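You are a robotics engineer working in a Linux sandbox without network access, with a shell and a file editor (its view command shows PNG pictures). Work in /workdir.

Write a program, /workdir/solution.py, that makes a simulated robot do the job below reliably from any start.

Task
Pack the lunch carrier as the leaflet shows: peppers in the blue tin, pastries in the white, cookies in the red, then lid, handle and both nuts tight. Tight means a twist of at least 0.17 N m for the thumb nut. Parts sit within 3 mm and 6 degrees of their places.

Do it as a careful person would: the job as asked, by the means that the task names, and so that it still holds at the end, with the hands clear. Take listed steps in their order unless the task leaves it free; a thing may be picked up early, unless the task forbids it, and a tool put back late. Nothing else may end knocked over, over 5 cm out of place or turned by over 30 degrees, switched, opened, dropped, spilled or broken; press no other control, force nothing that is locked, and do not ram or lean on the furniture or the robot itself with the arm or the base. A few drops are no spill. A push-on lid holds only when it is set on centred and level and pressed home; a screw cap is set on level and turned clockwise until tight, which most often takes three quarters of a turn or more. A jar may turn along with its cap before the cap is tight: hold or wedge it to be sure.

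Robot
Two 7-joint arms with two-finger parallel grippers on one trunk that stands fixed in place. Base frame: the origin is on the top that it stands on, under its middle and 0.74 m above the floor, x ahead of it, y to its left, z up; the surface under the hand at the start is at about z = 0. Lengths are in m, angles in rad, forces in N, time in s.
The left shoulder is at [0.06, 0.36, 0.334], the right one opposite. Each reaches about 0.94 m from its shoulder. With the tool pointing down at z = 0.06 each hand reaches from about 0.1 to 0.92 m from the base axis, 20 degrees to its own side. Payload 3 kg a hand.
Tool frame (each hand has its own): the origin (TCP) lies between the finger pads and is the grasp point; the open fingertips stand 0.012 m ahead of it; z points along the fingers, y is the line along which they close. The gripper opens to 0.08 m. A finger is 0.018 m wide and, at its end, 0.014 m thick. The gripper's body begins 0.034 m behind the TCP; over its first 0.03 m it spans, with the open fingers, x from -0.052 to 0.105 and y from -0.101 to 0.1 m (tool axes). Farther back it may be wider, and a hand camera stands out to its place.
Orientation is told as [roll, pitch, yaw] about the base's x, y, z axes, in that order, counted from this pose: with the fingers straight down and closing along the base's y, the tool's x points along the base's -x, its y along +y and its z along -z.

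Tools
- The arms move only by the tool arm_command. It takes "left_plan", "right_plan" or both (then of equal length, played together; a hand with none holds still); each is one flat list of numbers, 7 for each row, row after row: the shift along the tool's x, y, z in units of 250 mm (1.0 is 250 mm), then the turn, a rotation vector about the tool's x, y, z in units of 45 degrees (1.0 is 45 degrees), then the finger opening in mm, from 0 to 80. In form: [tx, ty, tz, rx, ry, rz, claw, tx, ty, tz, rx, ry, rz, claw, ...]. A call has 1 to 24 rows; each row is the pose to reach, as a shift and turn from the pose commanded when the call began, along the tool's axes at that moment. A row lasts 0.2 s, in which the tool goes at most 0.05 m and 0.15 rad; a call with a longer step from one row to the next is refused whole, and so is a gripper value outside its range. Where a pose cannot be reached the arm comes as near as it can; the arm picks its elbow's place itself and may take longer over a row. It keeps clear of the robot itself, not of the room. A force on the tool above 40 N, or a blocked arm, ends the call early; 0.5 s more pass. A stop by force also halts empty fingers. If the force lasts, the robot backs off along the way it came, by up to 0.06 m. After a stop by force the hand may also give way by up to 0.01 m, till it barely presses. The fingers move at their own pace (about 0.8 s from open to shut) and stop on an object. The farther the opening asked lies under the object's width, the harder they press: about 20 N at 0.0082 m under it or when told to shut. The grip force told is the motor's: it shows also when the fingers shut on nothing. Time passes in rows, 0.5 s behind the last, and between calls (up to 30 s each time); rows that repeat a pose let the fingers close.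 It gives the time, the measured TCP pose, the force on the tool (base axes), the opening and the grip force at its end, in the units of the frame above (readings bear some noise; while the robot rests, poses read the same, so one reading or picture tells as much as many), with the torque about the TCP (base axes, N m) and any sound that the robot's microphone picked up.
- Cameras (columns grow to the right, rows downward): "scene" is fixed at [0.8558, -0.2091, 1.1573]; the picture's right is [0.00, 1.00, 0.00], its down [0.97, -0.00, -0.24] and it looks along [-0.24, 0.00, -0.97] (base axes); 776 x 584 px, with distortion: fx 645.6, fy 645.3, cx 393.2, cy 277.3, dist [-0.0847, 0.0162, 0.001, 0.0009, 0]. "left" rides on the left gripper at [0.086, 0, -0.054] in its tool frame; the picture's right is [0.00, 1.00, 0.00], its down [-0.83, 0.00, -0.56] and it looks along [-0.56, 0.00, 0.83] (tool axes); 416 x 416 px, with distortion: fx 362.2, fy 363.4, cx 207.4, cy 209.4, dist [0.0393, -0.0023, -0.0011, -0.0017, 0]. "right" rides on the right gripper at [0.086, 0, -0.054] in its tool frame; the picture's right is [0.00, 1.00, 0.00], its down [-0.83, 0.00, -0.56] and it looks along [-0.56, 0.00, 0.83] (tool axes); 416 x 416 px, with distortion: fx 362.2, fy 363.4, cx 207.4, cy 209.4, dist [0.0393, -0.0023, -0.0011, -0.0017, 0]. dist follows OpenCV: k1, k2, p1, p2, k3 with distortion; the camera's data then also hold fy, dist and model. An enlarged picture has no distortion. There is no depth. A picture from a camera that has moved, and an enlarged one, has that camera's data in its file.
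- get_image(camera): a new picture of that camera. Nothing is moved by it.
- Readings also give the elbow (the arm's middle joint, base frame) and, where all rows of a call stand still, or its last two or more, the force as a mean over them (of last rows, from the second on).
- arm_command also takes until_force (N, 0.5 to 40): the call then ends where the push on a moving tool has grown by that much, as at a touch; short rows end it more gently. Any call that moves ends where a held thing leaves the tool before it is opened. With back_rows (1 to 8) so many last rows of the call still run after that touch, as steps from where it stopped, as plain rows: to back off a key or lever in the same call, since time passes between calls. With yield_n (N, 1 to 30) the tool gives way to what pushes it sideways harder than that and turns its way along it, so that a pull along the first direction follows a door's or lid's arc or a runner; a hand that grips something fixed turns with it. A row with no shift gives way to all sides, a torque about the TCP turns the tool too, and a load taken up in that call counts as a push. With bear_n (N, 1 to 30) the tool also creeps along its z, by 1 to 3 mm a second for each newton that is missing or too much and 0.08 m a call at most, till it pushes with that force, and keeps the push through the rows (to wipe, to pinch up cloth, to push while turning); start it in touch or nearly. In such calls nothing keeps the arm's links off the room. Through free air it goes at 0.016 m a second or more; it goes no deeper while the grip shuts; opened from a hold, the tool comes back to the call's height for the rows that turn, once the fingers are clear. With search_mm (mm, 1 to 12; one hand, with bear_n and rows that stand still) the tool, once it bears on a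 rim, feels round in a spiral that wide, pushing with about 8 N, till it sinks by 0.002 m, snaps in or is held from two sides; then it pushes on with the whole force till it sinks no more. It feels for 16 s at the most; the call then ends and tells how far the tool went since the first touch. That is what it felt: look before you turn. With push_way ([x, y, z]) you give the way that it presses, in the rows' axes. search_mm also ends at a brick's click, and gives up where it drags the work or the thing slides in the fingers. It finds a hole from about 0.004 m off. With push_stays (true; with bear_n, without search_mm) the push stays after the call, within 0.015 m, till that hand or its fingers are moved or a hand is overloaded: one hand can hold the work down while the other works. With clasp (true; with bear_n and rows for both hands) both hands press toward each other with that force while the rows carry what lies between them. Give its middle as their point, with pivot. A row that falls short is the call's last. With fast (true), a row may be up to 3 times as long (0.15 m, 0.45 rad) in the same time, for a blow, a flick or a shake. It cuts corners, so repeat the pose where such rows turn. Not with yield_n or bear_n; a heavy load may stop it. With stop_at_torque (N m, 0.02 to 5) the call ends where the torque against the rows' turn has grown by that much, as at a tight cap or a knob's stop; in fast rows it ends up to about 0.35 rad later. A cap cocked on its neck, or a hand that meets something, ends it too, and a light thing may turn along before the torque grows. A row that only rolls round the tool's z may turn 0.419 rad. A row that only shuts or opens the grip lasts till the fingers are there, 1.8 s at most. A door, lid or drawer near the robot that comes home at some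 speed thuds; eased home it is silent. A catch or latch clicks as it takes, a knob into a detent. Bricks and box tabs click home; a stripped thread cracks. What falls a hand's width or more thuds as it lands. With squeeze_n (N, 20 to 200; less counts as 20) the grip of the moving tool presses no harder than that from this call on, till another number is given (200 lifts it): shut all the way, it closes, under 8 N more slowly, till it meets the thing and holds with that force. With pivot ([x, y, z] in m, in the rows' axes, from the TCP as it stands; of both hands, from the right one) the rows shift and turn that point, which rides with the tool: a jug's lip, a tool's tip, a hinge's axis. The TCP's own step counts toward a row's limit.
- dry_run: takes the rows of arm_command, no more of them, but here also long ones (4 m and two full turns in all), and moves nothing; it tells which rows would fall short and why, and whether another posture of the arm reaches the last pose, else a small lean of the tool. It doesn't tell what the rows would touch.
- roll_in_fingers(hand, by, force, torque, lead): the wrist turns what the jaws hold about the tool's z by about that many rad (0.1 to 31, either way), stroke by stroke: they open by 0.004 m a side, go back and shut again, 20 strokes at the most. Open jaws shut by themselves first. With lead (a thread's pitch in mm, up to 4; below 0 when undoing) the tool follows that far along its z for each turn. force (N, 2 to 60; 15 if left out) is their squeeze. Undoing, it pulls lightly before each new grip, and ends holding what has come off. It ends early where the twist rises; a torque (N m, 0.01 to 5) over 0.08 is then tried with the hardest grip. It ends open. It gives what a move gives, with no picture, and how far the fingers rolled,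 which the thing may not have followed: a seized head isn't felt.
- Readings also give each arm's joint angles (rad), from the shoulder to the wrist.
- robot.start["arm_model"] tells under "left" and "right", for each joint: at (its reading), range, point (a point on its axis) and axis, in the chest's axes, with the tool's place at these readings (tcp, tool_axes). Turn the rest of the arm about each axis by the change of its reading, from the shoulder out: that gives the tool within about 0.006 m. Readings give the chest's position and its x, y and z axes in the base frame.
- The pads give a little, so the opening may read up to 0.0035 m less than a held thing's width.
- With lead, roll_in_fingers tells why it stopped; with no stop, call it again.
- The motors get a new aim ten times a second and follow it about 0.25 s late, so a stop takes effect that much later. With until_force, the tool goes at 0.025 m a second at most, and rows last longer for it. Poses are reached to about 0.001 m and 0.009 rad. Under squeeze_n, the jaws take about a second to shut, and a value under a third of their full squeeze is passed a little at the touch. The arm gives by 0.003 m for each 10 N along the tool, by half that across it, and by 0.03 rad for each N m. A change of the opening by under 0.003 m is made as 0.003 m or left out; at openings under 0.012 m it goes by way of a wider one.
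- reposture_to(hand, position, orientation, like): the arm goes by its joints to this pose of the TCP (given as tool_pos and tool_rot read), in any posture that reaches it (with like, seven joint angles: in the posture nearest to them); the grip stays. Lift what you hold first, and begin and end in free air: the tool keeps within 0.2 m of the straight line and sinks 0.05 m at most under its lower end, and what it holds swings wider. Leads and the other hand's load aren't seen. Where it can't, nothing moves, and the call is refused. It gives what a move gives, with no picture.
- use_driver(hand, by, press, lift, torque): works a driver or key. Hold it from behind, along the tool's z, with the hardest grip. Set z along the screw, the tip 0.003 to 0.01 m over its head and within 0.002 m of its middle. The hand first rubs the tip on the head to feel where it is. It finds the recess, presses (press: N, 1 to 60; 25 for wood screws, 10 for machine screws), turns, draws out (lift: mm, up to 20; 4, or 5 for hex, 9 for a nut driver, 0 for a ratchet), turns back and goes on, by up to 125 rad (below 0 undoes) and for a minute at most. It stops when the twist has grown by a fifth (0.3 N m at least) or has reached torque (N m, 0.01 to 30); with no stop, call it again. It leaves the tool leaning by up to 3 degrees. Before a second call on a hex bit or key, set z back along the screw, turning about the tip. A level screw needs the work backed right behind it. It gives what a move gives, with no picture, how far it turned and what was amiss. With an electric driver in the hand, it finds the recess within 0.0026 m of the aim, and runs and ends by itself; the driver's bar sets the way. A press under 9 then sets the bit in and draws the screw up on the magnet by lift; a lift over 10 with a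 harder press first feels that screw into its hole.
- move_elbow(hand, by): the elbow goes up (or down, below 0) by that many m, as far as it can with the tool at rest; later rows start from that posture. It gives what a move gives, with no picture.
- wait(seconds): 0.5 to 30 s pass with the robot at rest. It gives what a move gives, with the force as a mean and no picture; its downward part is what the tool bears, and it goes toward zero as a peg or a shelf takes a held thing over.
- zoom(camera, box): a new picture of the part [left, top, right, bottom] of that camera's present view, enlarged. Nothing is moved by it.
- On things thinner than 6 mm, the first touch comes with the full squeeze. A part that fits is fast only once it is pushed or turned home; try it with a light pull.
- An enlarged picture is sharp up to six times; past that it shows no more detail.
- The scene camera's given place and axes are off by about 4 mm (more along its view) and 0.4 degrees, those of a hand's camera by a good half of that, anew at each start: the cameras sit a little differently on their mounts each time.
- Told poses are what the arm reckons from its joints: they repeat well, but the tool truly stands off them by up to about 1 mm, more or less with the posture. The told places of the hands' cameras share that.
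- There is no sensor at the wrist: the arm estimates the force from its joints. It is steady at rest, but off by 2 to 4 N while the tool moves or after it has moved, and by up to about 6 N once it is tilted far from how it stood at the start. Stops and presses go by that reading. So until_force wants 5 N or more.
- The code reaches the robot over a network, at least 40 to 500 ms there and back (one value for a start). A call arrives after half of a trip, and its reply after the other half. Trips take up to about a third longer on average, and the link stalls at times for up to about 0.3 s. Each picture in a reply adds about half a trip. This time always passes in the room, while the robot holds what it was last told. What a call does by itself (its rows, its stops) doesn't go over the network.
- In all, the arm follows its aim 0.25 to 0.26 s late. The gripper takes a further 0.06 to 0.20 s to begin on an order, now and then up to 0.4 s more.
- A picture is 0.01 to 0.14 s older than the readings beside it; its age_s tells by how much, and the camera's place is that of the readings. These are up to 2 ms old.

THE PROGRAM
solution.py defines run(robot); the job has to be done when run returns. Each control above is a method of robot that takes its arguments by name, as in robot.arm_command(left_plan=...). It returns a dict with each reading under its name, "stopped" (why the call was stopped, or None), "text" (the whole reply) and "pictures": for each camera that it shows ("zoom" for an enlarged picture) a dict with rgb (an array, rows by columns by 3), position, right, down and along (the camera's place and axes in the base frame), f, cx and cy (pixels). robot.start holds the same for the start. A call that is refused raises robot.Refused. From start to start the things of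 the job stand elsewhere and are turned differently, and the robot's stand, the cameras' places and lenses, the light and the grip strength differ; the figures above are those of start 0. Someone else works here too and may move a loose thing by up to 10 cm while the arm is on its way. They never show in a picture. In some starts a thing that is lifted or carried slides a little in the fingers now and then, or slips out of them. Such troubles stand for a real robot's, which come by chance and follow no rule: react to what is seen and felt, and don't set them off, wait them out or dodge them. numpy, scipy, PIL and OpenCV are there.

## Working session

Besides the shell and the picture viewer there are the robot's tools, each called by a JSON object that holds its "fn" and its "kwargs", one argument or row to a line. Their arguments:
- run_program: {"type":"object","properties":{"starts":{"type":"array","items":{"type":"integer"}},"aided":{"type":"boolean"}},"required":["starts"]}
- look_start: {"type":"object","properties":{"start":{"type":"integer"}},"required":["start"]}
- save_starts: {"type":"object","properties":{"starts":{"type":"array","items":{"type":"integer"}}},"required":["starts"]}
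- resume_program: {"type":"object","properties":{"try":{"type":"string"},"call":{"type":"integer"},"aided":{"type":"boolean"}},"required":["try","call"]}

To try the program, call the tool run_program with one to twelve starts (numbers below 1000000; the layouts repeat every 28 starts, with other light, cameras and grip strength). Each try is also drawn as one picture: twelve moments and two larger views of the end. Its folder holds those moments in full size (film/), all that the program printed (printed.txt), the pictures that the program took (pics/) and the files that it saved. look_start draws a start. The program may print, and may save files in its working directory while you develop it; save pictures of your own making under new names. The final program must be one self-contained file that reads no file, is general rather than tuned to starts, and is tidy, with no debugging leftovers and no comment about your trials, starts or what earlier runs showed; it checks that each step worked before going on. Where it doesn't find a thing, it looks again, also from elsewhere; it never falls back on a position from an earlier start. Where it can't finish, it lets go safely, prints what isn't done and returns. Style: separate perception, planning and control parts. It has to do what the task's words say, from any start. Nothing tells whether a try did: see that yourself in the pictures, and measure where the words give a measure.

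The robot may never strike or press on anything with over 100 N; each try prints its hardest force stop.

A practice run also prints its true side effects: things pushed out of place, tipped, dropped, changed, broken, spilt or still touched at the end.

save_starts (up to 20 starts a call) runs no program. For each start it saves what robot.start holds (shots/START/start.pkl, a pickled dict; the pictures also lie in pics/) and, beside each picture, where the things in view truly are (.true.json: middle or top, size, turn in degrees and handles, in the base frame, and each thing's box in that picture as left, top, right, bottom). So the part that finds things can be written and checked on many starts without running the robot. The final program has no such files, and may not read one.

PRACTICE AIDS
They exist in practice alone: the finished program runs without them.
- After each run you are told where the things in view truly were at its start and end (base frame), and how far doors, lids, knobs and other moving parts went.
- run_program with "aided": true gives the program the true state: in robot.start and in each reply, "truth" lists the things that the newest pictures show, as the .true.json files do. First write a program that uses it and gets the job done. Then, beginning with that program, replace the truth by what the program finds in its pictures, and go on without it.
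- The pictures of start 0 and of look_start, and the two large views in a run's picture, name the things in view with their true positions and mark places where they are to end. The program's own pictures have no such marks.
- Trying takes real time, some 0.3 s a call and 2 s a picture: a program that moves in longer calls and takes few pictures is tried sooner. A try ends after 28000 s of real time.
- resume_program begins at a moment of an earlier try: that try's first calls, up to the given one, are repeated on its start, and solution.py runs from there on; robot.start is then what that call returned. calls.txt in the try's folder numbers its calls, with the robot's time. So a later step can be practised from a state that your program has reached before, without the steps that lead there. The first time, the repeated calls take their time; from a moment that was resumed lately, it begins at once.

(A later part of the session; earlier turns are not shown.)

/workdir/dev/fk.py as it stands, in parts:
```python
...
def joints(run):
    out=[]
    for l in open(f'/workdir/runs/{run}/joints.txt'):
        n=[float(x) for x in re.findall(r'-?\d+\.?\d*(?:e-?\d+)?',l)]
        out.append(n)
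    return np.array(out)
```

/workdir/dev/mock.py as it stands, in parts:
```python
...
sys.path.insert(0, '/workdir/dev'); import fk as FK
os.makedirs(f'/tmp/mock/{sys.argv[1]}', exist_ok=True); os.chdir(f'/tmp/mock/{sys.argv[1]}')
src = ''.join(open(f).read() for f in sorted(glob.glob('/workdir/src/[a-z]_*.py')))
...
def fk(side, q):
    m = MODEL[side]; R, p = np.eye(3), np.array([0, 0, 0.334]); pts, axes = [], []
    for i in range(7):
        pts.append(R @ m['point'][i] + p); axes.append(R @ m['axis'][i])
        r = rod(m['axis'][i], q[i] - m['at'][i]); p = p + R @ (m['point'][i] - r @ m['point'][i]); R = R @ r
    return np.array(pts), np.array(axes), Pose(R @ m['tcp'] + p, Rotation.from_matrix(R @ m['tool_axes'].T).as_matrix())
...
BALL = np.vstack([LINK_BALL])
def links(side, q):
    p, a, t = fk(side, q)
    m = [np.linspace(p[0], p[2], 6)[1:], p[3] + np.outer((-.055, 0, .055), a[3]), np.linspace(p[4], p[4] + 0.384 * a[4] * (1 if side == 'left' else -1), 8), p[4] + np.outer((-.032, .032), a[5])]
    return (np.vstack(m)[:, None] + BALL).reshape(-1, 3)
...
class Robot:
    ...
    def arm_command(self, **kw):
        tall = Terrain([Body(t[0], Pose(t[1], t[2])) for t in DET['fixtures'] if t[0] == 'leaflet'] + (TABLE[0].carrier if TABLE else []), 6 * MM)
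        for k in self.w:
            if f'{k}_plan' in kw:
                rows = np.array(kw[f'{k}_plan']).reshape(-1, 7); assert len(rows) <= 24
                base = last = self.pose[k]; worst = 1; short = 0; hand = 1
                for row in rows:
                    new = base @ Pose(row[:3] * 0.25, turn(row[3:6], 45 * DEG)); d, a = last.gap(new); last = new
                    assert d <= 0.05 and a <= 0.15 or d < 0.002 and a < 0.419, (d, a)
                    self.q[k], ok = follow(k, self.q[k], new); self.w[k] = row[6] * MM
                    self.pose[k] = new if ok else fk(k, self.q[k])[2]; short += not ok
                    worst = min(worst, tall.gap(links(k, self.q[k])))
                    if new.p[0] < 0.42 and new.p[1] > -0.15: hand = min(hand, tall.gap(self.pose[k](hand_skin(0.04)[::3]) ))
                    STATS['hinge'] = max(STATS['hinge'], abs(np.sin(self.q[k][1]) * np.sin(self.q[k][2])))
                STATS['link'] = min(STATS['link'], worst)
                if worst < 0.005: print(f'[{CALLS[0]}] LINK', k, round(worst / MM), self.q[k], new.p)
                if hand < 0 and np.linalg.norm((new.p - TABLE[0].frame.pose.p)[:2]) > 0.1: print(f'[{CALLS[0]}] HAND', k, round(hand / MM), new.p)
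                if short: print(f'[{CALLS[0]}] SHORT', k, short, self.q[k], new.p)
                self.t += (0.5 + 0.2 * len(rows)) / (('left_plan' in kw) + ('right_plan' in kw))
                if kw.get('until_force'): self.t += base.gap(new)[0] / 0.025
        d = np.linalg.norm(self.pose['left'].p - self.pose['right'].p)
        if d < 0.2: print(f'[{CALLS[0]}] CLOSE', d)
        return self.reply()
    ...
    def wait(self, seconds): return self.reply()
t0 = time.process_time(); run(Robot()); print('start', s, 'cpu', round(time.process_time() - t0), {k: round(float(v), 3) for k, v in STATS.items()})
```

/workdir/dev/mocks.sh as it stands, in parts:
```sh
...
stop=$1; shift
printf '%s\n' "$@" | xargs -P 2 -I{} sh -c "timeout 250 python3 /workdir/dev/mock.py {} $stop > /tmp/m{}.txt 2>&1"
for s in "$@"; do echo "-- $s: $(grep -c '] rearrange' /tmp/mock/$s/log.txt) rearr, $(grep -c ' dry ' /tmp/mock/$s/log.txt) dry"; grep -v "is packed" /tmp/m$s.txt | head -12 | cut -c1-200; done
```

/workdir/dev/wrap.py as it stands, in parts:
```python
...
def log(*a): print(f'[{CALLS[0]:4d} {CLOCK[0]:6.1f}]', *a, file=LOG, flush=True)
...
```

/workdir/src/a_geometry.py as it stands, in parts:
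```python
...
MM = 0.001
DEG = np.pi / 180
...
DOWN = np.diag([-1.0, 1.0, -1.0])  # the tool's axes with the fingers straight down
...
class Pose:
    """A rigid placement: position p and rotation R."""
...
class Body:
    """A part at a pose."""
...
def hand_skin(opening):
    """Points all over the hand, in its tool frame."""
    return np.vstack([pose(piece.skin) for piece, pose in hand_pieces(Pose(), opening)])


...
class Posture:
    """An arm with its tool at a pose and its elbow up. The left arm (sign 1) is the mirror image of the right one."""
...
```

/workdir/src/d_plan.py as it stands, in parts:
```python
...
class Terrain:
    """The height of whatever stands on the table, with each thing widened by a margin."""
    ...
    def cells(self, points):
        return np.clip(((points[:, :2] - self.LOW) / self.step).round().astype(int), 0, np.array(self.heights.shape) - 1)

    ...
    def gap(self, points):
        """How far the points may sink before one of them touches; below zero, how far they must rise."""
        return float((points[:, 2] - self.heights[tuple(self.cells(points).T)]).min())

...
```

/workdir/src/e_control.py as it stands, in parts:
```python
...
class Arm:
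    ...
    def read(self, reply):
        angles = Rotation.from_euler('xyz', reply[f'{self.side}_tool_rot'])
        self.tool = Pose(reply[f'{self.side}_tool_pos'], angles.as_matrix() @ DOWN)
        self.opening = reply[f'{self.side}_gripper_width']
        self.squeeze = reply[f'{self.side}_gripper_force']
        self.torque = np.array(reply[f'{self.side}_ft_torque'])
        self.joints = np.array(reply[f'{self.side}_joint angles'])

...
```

```bash
cd /workdir; cat /tmp/m2.txt | cut -c1-200 | head -30; grep -n -E "^\[ *(29[0-9]|30[0-9]|31[0-9]) " /tmp/mock/2/log.txt | cut -c1-230
```

```text
[309] LINK left -42 [ 0.64  0.11 -0.38  2.87 -0.41  0.12 -1.69] [0.4  0.26 0.07]
[311] LINK left -87 [ 0.62  0.32 -0.35  2.83 -0.38 -0.04 -1.68] [0.4  0.26 0.02]
[312] LINK left -87 [ 0.62  0.32 -0.35  2.83 -0.38 -0.04 -1.68] [0.4  0.26 0.02]
[313] LINK left -75 [ 0.64  0.21 -0.37  2.85 -0.39  0.05 -1.69] [0.4  0.26 0.05]
[315] LINK left -21 [ 0.83  0.6   0.03  1.59 -0.1   0.87 -2.54] [ 0.53 -0.18  0.2 ]
The carrier is packed.
[526 674] end
start 2 cpu 79 {'elbow': 9.0, 'hinge': 0.564, 'link': -0.087, 'hand': 1.0, 'repost': 0.0}
415:[ 290  367.6] choose -> left pick [415.77 176.74  24.5 ] h-45 lean 6 release [ 480.92 -160.65  114.7 ] h-18 lean 6 gripcost 0 cpu 1.1
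416:[ 290  367.6] pick cookie 
417:[ 291  371.9]     arm {'left_plan': 19} l [415.77 176.74  69.5 ] h-45.0 F[0. 0. 0.] Tz0.0 w53.0/0  
418:[ 292  371.9]  fit056 pick | cookie p=[411.52 180.98   8.  ] yaw=-45.0 tilt=0.0 q=0.90 d=[ 0.  0. -0.] r=[0. 0. 0.] slips [[0.0, 0.0, 0.0]] 
419:[ 293  374.8]     arm {'left_plan': 3, 'until_force': 6.0} l [415.77 176.74  24.5 ] h-45.0 F[0. 0. 0.] Tz0.0 w53.0/0  
420:[ 294  375.5]     arm {'left_plan': 1, 'squeeze_n': 20} l [415.77 176.74  24.5 ] h-45.0 F[0. 0. 0.] Tz0.0 w37.0/0  
421:[ 295  376.4]     arm {'left_plan': 2} l [415.77 176.74  49.5 ] h-45.0 F[0. 0. 0.] Tz0.0 w37.0/0  
422:[ 296  376.4]  fit057 holds | cookie p=[411.52 180.98  33.  ] yaw=-45.0 tilt=0.0 q=0.90 d=[0. 0. 0.] r=[0. 0. 0.] slips [[0.0, 0.0, 0.0]] paint 1.00 cpu 0.0
423:[ 296  376.4] pick -> True cpu 0.3
424:[ 297  378.9]     arm {'left_plan': 10} l [ 480.92 -160.65  195.5 ] h-18.3 F[0. 0. 0.] Tz0.0 w37.0/0  
425:[ 299  378.9] gauge left  red tin
426:[ 299  378.9]  fit058 gauge | cookie p=[ 475.22 -158.76  179.  ] yaw=-18.3 tilt=0.0 q=0.90 d=[0. 0. 0.] r=[0. 0. 0.] | red tin p=[ 505.7  -168.85   92.2 ] yaw=26.7 tilt=0.0 q=0.90 d=[0. 0. 0.] r=[0. 0. 0.] slips [[0.0, 0.0, 0.
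427:[ 299  378.9] gauge -> load in tool [ 4.24 -0.   17.04] nominal [ 4.24  0.   17.04] rot [-0. -0.  0.] cpu 0.0
428:[ 300  382.9]     arm {'left_plan': 4, 'until_force': 6.0} l [ 480.92 -160.65  126.77] h-18.3 F[0. 0. 0.] Tz0.0 w37.0/0  
429:[ 301  383.6]     arm {'left_plan': 1} l [ 480.92 -160.65  126.77] h-18.3 F[0. 0. 0.] Tz0.0 w42.7/0  
430:[ 302  384.7]     arm {'left_plan': 3} l [ 480.92 -160.65  216.88] h-18.3 F[0. 0. 0.] Tz0.0 w42.7/0  
431:[ 304  387.2]     arm {'left_plan': 10} l [ 474.96 -159.16  207.96] h56.7 F[0. 0. 0.] Tz0.0 w42.7/0  
432:[ 305  387.2] confirm cookie 
433:[ 305  387.2]  fit059 confirm | cookie p=[ 475.22 -158.76   98.2 ] yaw=-18.3 tilt=0.0 q=0.90 d=[0. 0. 0.] r=[0. 0. 0.] | red tin p=[ 505.7  -168.85   92.2 ] yaw=26.7 tilt=0.0 q=0.90 d=[0. 0. 0.] r=[0. 0. 0.] slips [[0.0, 0.0, 
434:[ 305  387.2] confirm -> rel [-22.7  22.7   6. ] want (-22.7, 22.7, 6.0) error 0.0 mm 0.0 deg cpu 0.0
435:[ 305  387.2] done packing a cookie
436:[ 305  387.2] ===== 13 packing a cookie
437:[ 305  387.2] fill cookie
438:[ 305  387.2] fetch cookie
439:[ 305  387.2] choose cookie   
440:[ 306  389.5]     arm {'right_plan': 9} r [ 374.29 -396.45  363.7 ] h60.0 F[0. 0. 0.] Tz0.0 w21.0/0  
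441:[ 308  389.5] choose -> left pick [396.34 255.52  24.5 ] h-135 lean 6 release [ 530.48 -177.06  114.7 ] h162 lean 6 gripcost 0 cpu 0.9
442:[ 308  389.5] pick cookie 
443:[ 309  394.8]     arm {'left_plan': 24} l [409.89 184.03 146.99] h-102.0 F[0. 0. 0.] Tz0.0 w53.0/0  
444:[ 310  396.5]     arm {'left_plan': 6} l [396.34 255.52  69.5 ] h-135.0 F[0. 0. 0.] Tz0.0 w53.0/0  
445:[ 311  396.5]  fit060 pick | cookie p=[400.58 259.77   8.  ] yaw=-135.0 tilt=0.0 q=0.90 d=[ 0.  0. -0.] r=[0. 0. 0.] slips [[0.0, 0.0, 0.0]] 
446:[ 312  399.4]     arm {'left_plan': 3, 'until_force': 6.0} l [396.34 255.52  24.5 ] h-135.0 F[0. 0. 0.] Tz0.0 w53.0/0  
447:[ 313  400.1]     arm {'left_plan': 1, 'squeeze_n': 20} l [396.34 255.52  24.5 ] h-135.0 F[0. 0. 0.] Tz0.0 w37.0/0  
448:[ 314  401.0]     arm {'left_plan': 2} l [396.34 255.52  49.5 ] h-135.0 F[0. 0. 0.] Tz0.0 w37.0/0  
449:[ 315  401.0]  fit061 holds | cookie p=[400.58 259.77  33.  ] yaw=-135.0 tilt=0.0 q=0.90 d=[0. 0. 0.] r=[0. 0. 0.] slips [[0.0, 0.0, 0.0]] paint 1.00 cpu 0.0
450:[ 315  401.0] pick -> True cpu 0.4
451:[ 316  404.1]     arm {'left_plan': 13} l [ 530.48 -177.06  195.5 ] h161.7 F[0. 0. 0.] Tz0.0 w37.0/0  
452:[ 318  404.1] gauge left  red tin
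453:[ 318  404.1]  fit062 gauge | cookie p=[ 536.17 -178.95  179.  ] yaw=161.7 tilt=0.0 q=0.90 d=[0. 0. 0.] r=[0. 0. 0.] | red tin p=[ 505.7  -168.85   92.2 ] yaw=26.7 tilt=0.0 q=0.90 d=[0. 0. 0.] r=[0. 0. 0.] slips [[0.0, 0.0, 0.
454:[ 318  404.1] gauge -> load in tool [ 4.24  0.   17.04] nominal [ 4.24  0.   17.04] rot [0. 0. 0.] cpu 0.0
455:[ 319  408.2]     arm {'left_plan': 4, 'until_force': 6.0} l [ 530.48 -177.06  127.34] h161.7 F[0. 0. 0.] Tz0.0 w37.0/0  
```

```bash
cd /workdir; grep -n "class Posture" -B12 -A62 src/a_geometry.py; cat /tmp/mocks_all.txt | tail -40
```

```text
360-JOINT_RANGES = np.array([  # the parts that are used: the elbow and the wrist are never stretched out straight
361-    (-2.83, 2.83), (-1.69, 1.69), (-2.83, 2.83), (0.68, 3.0), (-1.9, 1.9), (0.08, 3.09), (-3.6, 2.03)])
362-JOINT_EASE = np.array([0.3, 0.3, 0.3, 0.22, 0.3, 0.3, 0.3])  # how far from its ends a joint is at ease
363-WRIST_MIDDLE = JOINT_RANGES[6].mean()
364-LINK_BALL = np.vstack([circle(55 * np.sin(a), -55 * np.cos(a), count=24) for a in np.linspace(0.1, np.pi / 2, 6)])
365-
366-
367-def corner(side, other, opposite):
368-    """A triangle's angle between two of its sides."""
369-    return np.arccos(np.clip((side ** 2 + other ** 2 - opposite ** 2) / (2 * side * other), -1, 1))
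370-
371-
372:class Posture:
373-    """An arm with its tool at a pose and its elbow up. The left arm (sign 1) is the mirror image of the right one."""
374-
375-    def __init__(self, shoulder, sign, tool):
376-        axis, back = tool.R[:, 2], tool(-Z * WRIST_BACK)
377-        upper, lower = np.hypot([UPPER_ARM, FOREARM], ELBOW_OFFSET)
378-        offset, forearm = np.zeros(3), unit(back - shoulder)
379-        for share in (1, 1, 0.7, 0.7, 0.7, 0.7):
380-            offset = unit(offset + share * (unit(forearm - forearm @ axis * axis) - offset))
381-            span = back - WRIST_OFFSET * offset - shoulder
382-            length, ahead = np.linalg.norm(span), unit(span * (1, 1, 0))
383-            slope = np.arcsin(span[2] / length)
384-            rise = slope + corner(length, upper, lower) + np.arctan(ELBOW_OFFSET / UPPER_ARM)
385-            fall = slope - corner(length, lower, upper) - np.arctan(ELBOW_OFFSET / FOREARM)
386-            forearm = np.cos(fall) * ahead + np.sin(fall) * Z
387-        self.tool, self.shoulder, self.wrist, self.forearm = tool, shoulder, shoulder + span, forearm
388-        self.upper_arm = np.cos(rise) * ahead + np.sin(rise) * Z
389-        self.elbow = shoulder + UPPER_ARM * self.upper_arm + ELBOW_OFFSET * (np.sin(rise) * ahead - np.cos(rise) * Z)
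390-        self.elbow_axis, self.wrist_axis = np.array([-ahead[1], ahead[0], 0]), np.cross(offset, axis)
391-        twist = sign * angle_about(forearm, self.wrist_axis, self.elbow_axis)
392-        roll = sign * angle_about(axis, -tool.R[:, 0], offset)
393-        self.joints = np.array([-sign * bearing(ahead), np.pi / 2 - rise, 0, rise - fall, twist,
394-                                np.arctan2(forearm @ offset, forearm @ axis), WRIST_MIDDLE + wrap(roll - WRIST_MIDDLE)])
395-
396-    @property
397-    def skin(self):
398-        """Points on the underside of the links. The more the hand leans, the lower they may hang."""
399-        middles = [self.shoulder + np.outer(np.linspace(0.3, 1, 5) * UPPER_ARM, self.upper_arm),
400-                   self.elbow + np.outer((-55 * MM, 0, 55 * MM), self.elbow_axis),
401-                   self.wrist - np.outer(np.linspace(0.1, 1, 7) * FOREARM, self.forearm),
402-                   self.wrist + np.outer((-32 * MM, 32 * MM), self.wrist_axis)]
403-        return (np.vstack(middles)[:, None] + LINK_BALL).reshape(-1, 3) - Z * 30 * MM * np.hypot(*self.tool.R[:2, 2])
404-
405-    @property
406-    def strain(self):
407-        """A charge, comparable to seconds, for joints near their ends."""
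408-        slack = np.minimum(self.joints - JOINT_RANGES[:, 0], JOINT_RANGES[:, 1] - self.joints)
409-        return np.inf if slack.min() < 0 else 30 * np.maximum(0, JOINT_EASE - slack).sum()
[315] LINK left -21 [ 0.83  0.6   0.03  1.59 -0.1   0.87 -2.54] [ 0.53 -0.18  0.2 ]
[526 674] end
start 2 cpu 79 {'elbow': 9.0, 'hinge': 0.564, 'link': -0.087, 'hand': 1.0, 'repost': 0.0}
-- 3: 1 rearr, 0 dry
[496 640] end
start 3 cpu 47 {'elbow': 23.0, 'hinge': 0.739, 'link': 0.025, 'hand': 1.0, 'repost': 0.0}
-- 4: 1 rearr, 0 dry
[477 613] end
start 4 cpu 40 {'elbow': 8.0, 'hinge': 0.756, 'link': 0.007, 'hand': 1.0, 'repost': 0.0}
-- 5: 3 rearr, 0 dry
[520 671] end
start 5 cpu 66 {'elbow': 13.0, 'hinge': 0.554, 'link': 0.043, 'hand': 1.0, 'repost': 0.0}
-- 7: 0 rearr, 0 dry
[469 605] end
start 7 cpu 31 {'elbow': 9.0, 'hinge': 0.461, 'link': 0.039, 'hand': 1.0, 'repost': 0.0}
-- 9: 0 rearr, 0 dry
[466 609] end
start 9 cpu 35 {'elbow': 12.0, 'hinge': 0.704, 'link': 0.043, 'hand': 1.0, 'repost': 0.0}
-- 12: 0 rearr, 0 dry
[476 610] end
start 12 cpu 33 {'elbow': 12.0, 'hinge': 0.502, 'link': 0.039, 'hand': 1.0, 'repost': 0.0}
-- 15: 0 rearr, 6 dry
[136] SHORT left 1 [ 2.84 -1.24 -1.5   1.15 -0.83  1.72 -1.45] [ 0.66 -0.03  0.36]
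[141] SHORT left 1 [ 2.86 -1.15 -1.62  1.13 -0.72  1.68 -1.5 ] [ 0.66 -0.03  0.36]
[146] SHORT left 1 [ 2.86 -1.12 -1.66  1.11 -0.68  1.66 -1.52] [ 0.66 -0.03  0.36]
[151] SHORT left 1 [ 2.86 -1.11 -1.67  1.12 -0.66  1.65 -1.52] [ 0.66 -0.03  0.36]
[156] SHORT left 1 [ 2.86 -1.1  -1.69  1.13 -0.65  1.65 -1.53] [ 0.66 -0.03  0.36]
[161] SHORT left 1 [ 2.86 -1.1  -1.69  1.14 -0.64  1.65 -1.53] [ 0.66 -0.03  0.36]
While packing a white tin: a hand did not get to its goal.
[506 651] end
start 15 cpu 26 {'elbow': 31.0, 'hinge': 0.942, 'link': 0.033, 'hand': 1.0, 'repost': 0.0}
-- 20: 0 rearr, 0 dry
[465 601] end
start 20 cpu 26 {'elbow': 17.0, 'hinge': 0.52, 'link': 0.023, 'hand': 1.0, 'repost': 0.0}
-- 25: 0 rearr, 0 dry
[473 623] end
start 25 cpu 30 {'elbow': 10.0, 'hinge': 0.566, 'link': 0.032, 'hand': 1.0, 'repost': 1.0}
-- 26: 0 rearr, 0 dry
[463 597] end
start 26 cpu 27 {'elbow': 16.0, 'hinge': 0.691, 'link': 0.024, 'hand': 1.0, 'repost': 0.0}
```

```bash
cd /workdir; cat > /tmp/t1.py <<'EOF'
import sys, pickle, glob
src = ''.join(open(f).read() for f in sorted(glob.glob('/workdir/src/[a-z]_*.py')))
exec(compile(src, 'all', 'exec'))
np.set_printoptions(precision=3, suppress=True, linewidth=200)
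for s in (13, 2):
    DET = pickle.load(open(f'/workdir/v/det{s}.pkl', 'rb'))
    for k, v in DET.items():
        for t in v:
            b = Body(t[0], Pose(t[1], t[2])); print(s, b.kind, b.pose.p * 1000, round(b.pose.yaw / DEG), round(b.pose.tilt / DEG))
EOF
python3 /tmp/t1.py; ls shots/13 shots/13/pics 2>/dev/null
```

```text
13 food mat [515.473  98.446   0.005] 0 0
13 tin mat [ 504.446 -475.622   -0.002] 0 0
13 leaflet [302.141  77.241   0.002] 6 0
13 pastry [553.296 -15.311   8.   ] 0 0
13 cookie [413.038 181.691   7.999] 0 0
13 cookie [487.519 271.564   4.84 ] 3 21
13 pastry [546.244  93.271   7.999] 0 0
13 lid [ 409.032 -622.143    8.   ] 0 0
13 cookie [476.161  57.401   7.999] 0 0
13 cookie [457.242 -19.23    8.   ] 0 0
13 nut [426.123 246.861   8.   ] 0 0
13 nut [590.716 270.566  13.257] 46 100
13 handle [385.801  41.452   7.999] 90 0
13 red tin [ 318.747 -392.744    4.981] 155 8
13 pepper [638.859 -49.769   7.999] 0 0
13 pepper [588.402 200.221   7.999] 0 0
13 blue tin [ 597.073 -379.941    7.99 ] 76 0
13 white tin [ 612.034 -603.595    8.004] 115 0
13 pepper [647.974 118.621   7.998] 0 0
13 pepper [628.15   57.595   7.999] 0 0
13 frame [ 535.272 -179.717    0.   ] 20 0
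2 food mat [519.866 104.19   -0.011] 0 0
2 leaflet [311.436  54.152   0.002] -9 0
2 tin mat [ 524.236 -474.906   -0.001] 0 0
2 pastry [554.437  75.33    8.   ] 0 0
2 pastry [541.731 -19.223   8.   ] 0 0
2 lid [ 390.465 -615.188    8.   ] 0 0
2 cookie [411.523 180.983   8.   ] 0 0
2 cookie [477.691 -18.887   8.   ] 0 0
2 cookie [400.58  259.766   8.   ] 0 0
2 cookie [477.376  58.79    8.   ] 0 0
2 nut [470.446 116.915   8.001] 0 0
2 nut [516.971 270.326   6.411] 3 22
2 pepper [653.236 286.713  17.454] 91 85
2 handle [407.079  61.128   7.999] 90 0
2 red tin [ 342.905 -440.544    5.237] 42 7
2 pepper [656.177  25.403   7.999] 0 0
2 blue tin [ 576.715 -421.745    7.991] 156 0
2 pepper [630.329 210.059   7.998] 0 0
2 pepper [655.682 -79.087  16.255] -88 82
2 white tin [ 658.509 -617.878    8.002] 88 0
2 frame [ 505.701 -168.847   -0.   ] 27 0
shots/13:
pics
start.pkl

shots/13/pics:
000_left.json
000_left.png
000_left.true.json
000_right.json
000_right.png
000_right.true.json
000_scene.json
000_scene.png
000_scene.true.json
```

```bash
cd /workdir; grep -n -E "^\[ *(1[0-3][0-9]) " /tmp/mock/15/log.txt | grep -v " fit" | cut -c1-200 | head -70; awk '$1>=100 && $1<=137' /tmp/mock/15/joints.txt | cut -c1-70
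```

```text
150:[ 101  136.3] choose -> left pick [555.09 279.42  33.61] h-90 lean 11 release [ 449.33 -172.45   43.3 ] h-62 lean 13 gripcost 0 cpu 0.6
151:[ 101  136.3] pick pepper 
152:[ 102  139.4]     arm {'left_plan': 13} l [555.09 279.42  78.61] h-89.6 F[0. 0. 0.] Tz0.0 w52.0/0  
154:[ 104  142.3]     arm {'left_plan': 3, 'until_force': 6.0} l [555.15 280.    34.24] h-89.7 F[0. 0. 0.] Tz0.0 w52.0/0  
155:[ 105  143.0]     arm {'left_plan': 1, 'squeeze_n': 20} l [555.15 280.    34.24] h-89.7 F[0. 0. 0.] Tz0.0 w35.0/0  
156:[ 106  143.9]     arm {'left_plan': 2} l [555.15 280.    59.24] h-89.7 F[0. 0. 0.] Tz0.0 w35.0/0  
158:[ 107  143.9] pick -> True cpu 0.2
159:[ 108  147.0]     arm {'left_plan': 13} l [ 449.33 -172.45  212.  ] h-62.3 F[0. 0. 0.] Tz0.0 w35.0/0  
160:[ 110  147.0] gauge left  blue tin
162:[ 110  147.0] gauge -> load in tool [-1.38 -0.   33.55] nominal [-1.38  0.   33.55] rot [-0. -0. -0.] cpu 0.0
163:[ 111  155.4]     arm {'left_plan': 8, 'until_force': 6.0} l [ 449.33 -172.45   55.26] h-62.3 F[0. 0. 0.] Tz0.0 w35.0/0  
164:[ 112  156.1]     arm {'left_plan': 1} l [ 449.33 -172.45   55.26] h-62.3 F[0. 0. 0.] Tz0.0 w41.7/0  
165:[ 113  157.4]     arm {'left_plan': 4} l [ 449.33 -172.45  217.72] h-62.3 F[0. 0. 0.] Tz0.0 w41.7/0  
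166:[ 115  159.9]     arm {'left_plan': 10} l [ 411.33 -174.84  207.96] h12.7 F[0. 0. 0.] Tz0.0 w41.7/0  
167:[ 116  159.9] confirm pepper 
169:[ 116  159.9] confirm -> rel [ 22.7 -22.7   6. ] want (22.7, -22.7, 6.0) error 0.0 mm 0.0 deg cpu 0.0
170:[ 116  159.9] done packing a pepper
171:[ 116  159.9] ===== 6 packing a white tin
172:[ 116  159.9] stack white tin
173:[ 116  159.9] fetch white tin
174:[ 116  159.9] choose white tin   
175:[ 117  162.8]     arm {'left_plan': 12} l [329.95  32.21 363.7 ] h-60.0 F[0. 0. 0.] Tz0.0 w41.7/0  
176:[ 119  162.8] choose -> right pick [ 704.07 -552.28   47.  ] h108 lean 0 release [ 478.   -142.13   93.2 ] h163 lean 0 gripcost 0.0 cpu 0.5
177:[ 119  162.8] pick white tin 
178:[ 120  165.5]     arm {'right_plan': 11} r [ 704.07 -552.28  117.  ] h108.1 F[0. 0. 0.] Tz0.0 w21.0/0  
180:[ 122  169.6]     arm {'right_plan': 4, 'until_force': 6.0} r [ 704.07 -552.28   47.  ] h108.1 F[0. 0. 0.] Tz0.0 w21.0/0  
181:[ 123  170.3]     arm {'right_plan': 1, 'squeeze_n': 200} r [ 704.07 -552.28   47.  ] h108.1 F[0. 0. 0.] Tz0.0 w4.0/20  
182:[ 124  171.2]     arm {'right_plan': 2} r [ 704.07 -552.28   72.  ] h108.1 F[0. 0. 0.] Tz0.0 w4.0/20  
184:[ 125  171.2] pick -> True cpu 0.2
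185:[ 126  174.3]     arm {'right_plan': 13} r [ 478.   -142.13  218.  ] h162.7 F[0. 0. 0.] Tz0.0 w4.0/20  
186:[ 128  176.6]     arm {'left_plan': 9} l [592.76  32.21 363.7 ] h-120.0 F[0. 0. 0.] Tz0.0 w41.7/0  
187:[ 129  177.8]     elbow left [ 2.63 -0.45 -2.03  1.72  0.06  1.2  -1.56]  
188:[ 130  179.0]     elbow left [ 2.83 -0.34 -2.29  1.72  0.21  1.21 -1.66]  
189:[ 131  179.0] gauge right  frame
191:[ 131  179.0] gauge -> load in tool [ 0.  55.8 39. ] nominal [ 0.  55.8 39. ] rot [0. 0. 0.] cpu 0.0
192:[ 132  182.4]     arm {'right_plan': 4, 'until_force': 6.0} r [ 478.   -142.13  166.  ] h162.7 F[0. 0. 0.] Tz0.0 w4.0/20  
194:[ 134  186.7]     arm {'right_plan': 4, 'until_force': 12.0} r [ 478.   -142.13   89.2 ] h162.7 F[0. 0. 0.] Tz0.0 w4.0/20  
195:[ 135  187.4]     arm {'right_plan': 1} r [ 478.   -142.13   89.2 ] h162.7 F[0. 0. 0.] Tz0.0 w21.0/0  
196:[ 136  188.5]     arm {'right_plan': 3} r [ 478.   -142.13  216.  ] h162.7 F[0. 0. 0.] Tz0.0 w21.0/0  
197:[ 137  189.6]     arm {'left_plan': 3} l [647.09  -4.02 359.71] h-139.2 F[0. 0. 0.] Tz0.0 w41.7/0  
198:[ 138  189.6]    dry ['left_plan'] fall short row 0 [ 2.84 -1.2  -1.56  1.13 -0.78  1.69 -1.47] [ 0.66 -0.03  0.36]
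199:[ 138  189.6] STALL left want [662.68 -26.46 363.7 ] h-140 gap 27.615241599342678 1.3867866855224154 [ 2.84 -1.24 -1.5   1.15 -0.83  1.72 -1.45] [ 0.36 -0.05  0.12  2.46  0.01  0.73 -2.37] fall sh
200:[ 139  190.8]     elbow left [ 2.85 -1.04 -1.75  1.18 -0.56  1.61 -1.56]  
102 [0.558, 0.375, -0.35, 2.359, -0.142, 0.474, -1.208] [-0.226, -0.75
103 [0.558, 0.375, -0.35, 2.359, -0.142, 0.474, -1.208] [-0.226, -0.75
104 [0.482, 0.486, -0.276, 2.34, -0.046, 0.366, -1.288] [-0.226, -0.75
105 [0.482, 0.486, -0.276, 2.34, -0.046, 0.366, -1.288] [-0.226, -0.75
106 [0.498, 0.418, -0.296, 2.356, -0.063, 0.418, -1.283] [-0.226, -0.7
107 [0.498, 0.418, -0.296, 2.356, -0.063, 0.418, -1.283] [-0.226, -0.7
108 [1.068, 0.598, -0.154, 1.491, 0.053, 1.283, -0.178] [-0.226, -0.75
109 [1.068, 0.598, -0.154, 1.491, 0.053, 1.283, -0.178] [-0.226, -0.75
110 [1.068, 0.598, -0.154, 1.491, 0.053, 1.283, -0.178] [-0.226, -0.75
111 [1.055, 0.833, -0.133, 1.521, 0.08, 1.02, -0.184] [-0.226, -0.751,
112 [1.055, 0.833, -0.133, 1.521, 0.08, 1.02, -0.184] [-0.226, -0.751,
113 [1.069, 0.592, -0.155, 1.486, 0.053, 1.294, -0.178] [-0.226, -0.75
114 [1.069, 0.592, -0.155, 1.486, 0.053, 1.294, -0.178] [-0.226, -0.75
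115 [1.19, 0.469, -0.283, 1.75, 0.371, 1.06, 0.948] [-0.226, -0.751, -
116 [1.19, 0.469, -0.283, 1.75, 0.371, 1.06, 0.948] [-0.226, -0.751, -
117 [1.288, -0.67, -0.434, 2.717, -0.334, 0.619, 0.063] [-0.226, -0.75
120 [1.288, -0.67, -0.434, 2.717, -0.334, 0.619, 0.063] [-0.101, 0.653
121 [1.288, -0.67, -0.434, 2.717, -0.334, 0.619, 0.063] [-0.101, 0.653
122 [1.288, -0.67, -0.434, 2.717, -0.334, 0.619, 0.063] [-0.12, 0.786,
123 [1.288, -0.67, -0.434, 2.717, -0.334, 0.619, 0.063] [-0.12, 0.786,
124 [1.288, -0.67, -0.434, 2.717, -0.334, 0.619, 0.063] [-0.113, 0.736
125 [1.288, -0.67, -0.434, 2.717, -0.334, 0.619, 0.063] [-0.113, 0.736
126 [1.288, -0.67, -0.434, 2.717, -0.334, 0.619, 0.063] [0.371, -0.057
127 [1.288, -0.67, -0.434, 2.717, -0.334, 0.619, 0.063] [0.371, -0.057
128 [2.502, -0.625, -1.811, 1.719, -0.169, 1.207, -1.416] [0.371, -0.0
129 [2.63, -0.445, -2.032, 1.722, 0.058, 1.198, -1.562] [0.371, -0.057
130 [2.826, -0.335, -2.291, 1.718, 0.213, 1.214, -1.663] [0.371, -0.05
131 [2.826, -0.335, -2.291, 1.718, 0.213, 1.214, -1.663] [0.371, -0.05
132 [2.826, -0.335, -2.291, 1.718, 0.213, 1.214, -1.663] [0.37, 0.056,
133 [2.826, -0.335, -2.291, 1.718, 0.213, 1.214, -1.663] [0.37, 0.056,
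134 [2.826, -0.335, -2.291, 1.718, 0.213, 1.214, -1.663] [0.378, 0.256
135 [2.826, -0.335, -2.291, 1.718, 0.213, 1.214, -1.663] [0.378, 0.256
136 [2.826, -0.335, -2.291, 1.718, 0.213, 1.214, -1.663] [0.359, -0.05
137 [2.842, -1.236, -1.5, 1.153, -0.835, 1.718, -1.454] [0.359, -0.053
```

```bash
cd /workdir; python3 - <<'EOF'
import glob, re, numpy as np, ast
for d in sorted(glob.glob('runs/024_*')):
    J = {}
    for l in open(d + '/joints.txt'):
        n, rest = l.split(' ', 1); a, b = rest.split('] ['); J[int(n)] = (ast.literal_eval(a + ']'), ast.literal_eval('[' + b))
    for l in open(d + '/log.txt'):
        m = re.match(r'\[ *(\d+) .*elbow (left|right)', l)
        if m:
            n, k = int(m[1]), m[2] == 'right'
            p = max(x for x in J if x < n)
            a, b = J[p][k], J[n][k]
            print(d[5:], n, m[2], np.round(a[:4], 2), f'{np.sin(a[1])*np.sin(a[2]):.2f} ->', np.round(b[:4], 2), f'{np.sin(b[1])*np.sin(b[2]):.2f}')
    print(d, 'max |q3|', [max(abs(v[k][2]) for v in J.values()) for k in (0, 1)])
EOF
```

```text
024_start11 16 left [0.37 0.65 0.59 1.48] 0.34 -> [0.51 0.61 0.41 1.48] 0.23
runs/024_start11 max |q3| [0.593, 0.384]
024_start12 16 left [0.37 0.59 0.6  1.57] 0.31 -> [0.51 0.54 0.41 1.58] 0.21
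runs/024_start12 max |q3| [0.597, 0.298]
024_start14 16 left [0.48 0.75 0.49 1.27] 0.32 -> [0.59 0.71 0.33 1.28] 0.21
runs/024_start14 max |q3| [0.494, 0.37]
024_start15 16 left [0.4  0.71 0.64 1.4 ] 0.39 -> [0.47 0.68 0.54 1.4 ] 0.32
024_start15 17 left [0.47 0.68 0.54 1.4 ] 0.32 -> [0.61 0.64 0.34 1.41] 0.20
runs/024_start15 max |q3| [0.639, 0.379]
024_start16 16 left [0.4  0.65 0.58 1.48] 0.33 -> [0.56 0.6  0.37 1.48] 0.20
runs/024_start16 max |q3| [0.578, 0.429]
024_start2 16 left [0.37 0.72 0.59 1.35] 0.37 -> [0.44 0.7  0.49 1.36] 0.30
024_start2 17 left [0.44 0.7  0.49 1.36] 0.30 -> [0.56 0.66 0.31 1.36] 0.19
runs/024_start2 max |q3| [0.592, 0.433]
024_start3 16 left [0.4  0.71 0.63 1.39] 0.38 -> [0.47 0.68 0.52 1.4 ] 0.31
024_start3 17 left [0.47 0.68 0.52 1.4 ] 0.31 -> [0.6  0.64 0.35 1.4 ] 0.20
runs/024_start3 max |q3| [0.63, 0.433]
024_start4 16 left [0.4  0.85 0.6  1.14] 0.42 -> [0.47 0.82 0.48 1.14] 0.34
024_start4 17 left [0.47 0.82 0.48 1.14] 0.34 -> [0.58 0.78 0.29 1.15] 0.20
runs/024_start4 max |q3| [0.597, 0.307]
024_start5 16 left [0.37 0.86 0.66 1.15] 0.47 -> [0.58 0.78 0.3  1.16] 0.21
runs/024_start5 max |q3| [0.661, 0.311]
024_start6 16 left [0.41 0.85 0.59 1.14] 0.42 -> [0.48 0.82 0.47 1.15] 0.33
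024_start6 17 left [0.48 0.82 0.47 1.15] 0.33 -> [0.58 0.78 0.3  1.15] 0.21
runs/024_start6 max |q3| [0.592, 0.288]
024_start7 16 left [0.36 0.68 0.56 1.4 ] 0.33 -> [0.5  0.64 0.36 1.41] 0.21
runs/024_start7 max |q3| [0.559, 0.33]
024_start9 16 left [0.43 0.58 0.61 1.59] 0.31 -> [0.59 0.53 0.41 1.59] 0.20
runs/024_start9 max |q3| [0.609, 0.435]
```

```bash
cd /workdir; cat > /tmp/t2.py <<'EOF'
import sys
sys.argv = ['x', '2', '1']
text = open('/workdir/dev/mock.py').read().rsplit('t0 = time', 1)[0].replace("os.chdir(f'/tmp/mock/{sys.argv[1]}')", "os.chdir('/tmp')")
exec(text)
leaf = [Body(t[0], Pose(t[1], t[2])) for t in DET['fixtures'] if t[0] == 'leaflet']
q = np.array([0.62, 0.32, -0.35, 2.83, -0.38, -0.04, -1.68])
p, a, t = fk('left', q)
print(p, t.p)
P = Posture(np.array([0.06, 0.36, 0.334]), 1, t)
print(P.joints, P.elbow, P.wrist, P.strain)
for m in (0.001, 3, 6, 12, 18, 24, 30):
    T = Terrain(leaf, m * MM)
    print(m, T.gap(links('left', q)), T.gap(P.skin), T.gap(t(hand_skin(0.05))))
L = links('left', q); T = Terrain(leaf, 6 * MM)
g = L[:, 2] - T.heights[tuple(T.cells(L).T)]; k = g.argmin(); print(L[k], k // len(BALL))
print(leaf[0].pose(leaf[0].shape.solids[0].points))
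print('parking', Posture(np.array([0.06, 0.36, 0.334]), 1, Pose((0.48, 0.5, 0.354), DOWN)).joints)
EOF
python3 /tmp/t2.py
```

```text
[[0.06 0.36 0.33]
 [0.06 0.36 0.33]
 [0.14 0.3  0.63]
 [0.22 0.28 0.61]
 [0.31 0.3  0.23]
 [0.31 0.3  0.23]
 [0.39 0.25 0.12]] [0.4  0.26 0.02]
[ 0.09  0.34  0.    2.67 -1.41  0.09 -0.85] [0.24 0.34 0.61] [0.37 0.33 0.24] 8.623638016893892
0.001 -0.07459907616535968 0.17524424725121154 0.010493641294585902
3 -0.08337755884091205 0.17524424725121154 0.010493641294585902
6 -0.08872272457043476 0.17524424725121154 0.010493641294585902
12 -0.10907672728459186 0.1071809502237013 -0.004082003452603983
18 -0.12500588978688068 0.056359981178539104 -0.0397881815493408
24 -0.1409350522891695 0.027404452452507277 -0.07535650040997866
30 -0.15686421479145832 -0.012938832154426316 -0.11266916435609531
[0.24 0.29 0.21] 16
[[ 0.28 -0.16  0.  ]
 [ 0.35  0.27  0.  ]
 [ 0.05 -0.12  0.  ]
 [ 0.12  0.3   0.  ]
 [ 0.16 -0.14  0.3 ]
 [ 0.23  0.28  0.3 ]]
parking [-0.32 -0.33  0.    2.37  0.    1.11 -0.32]
```

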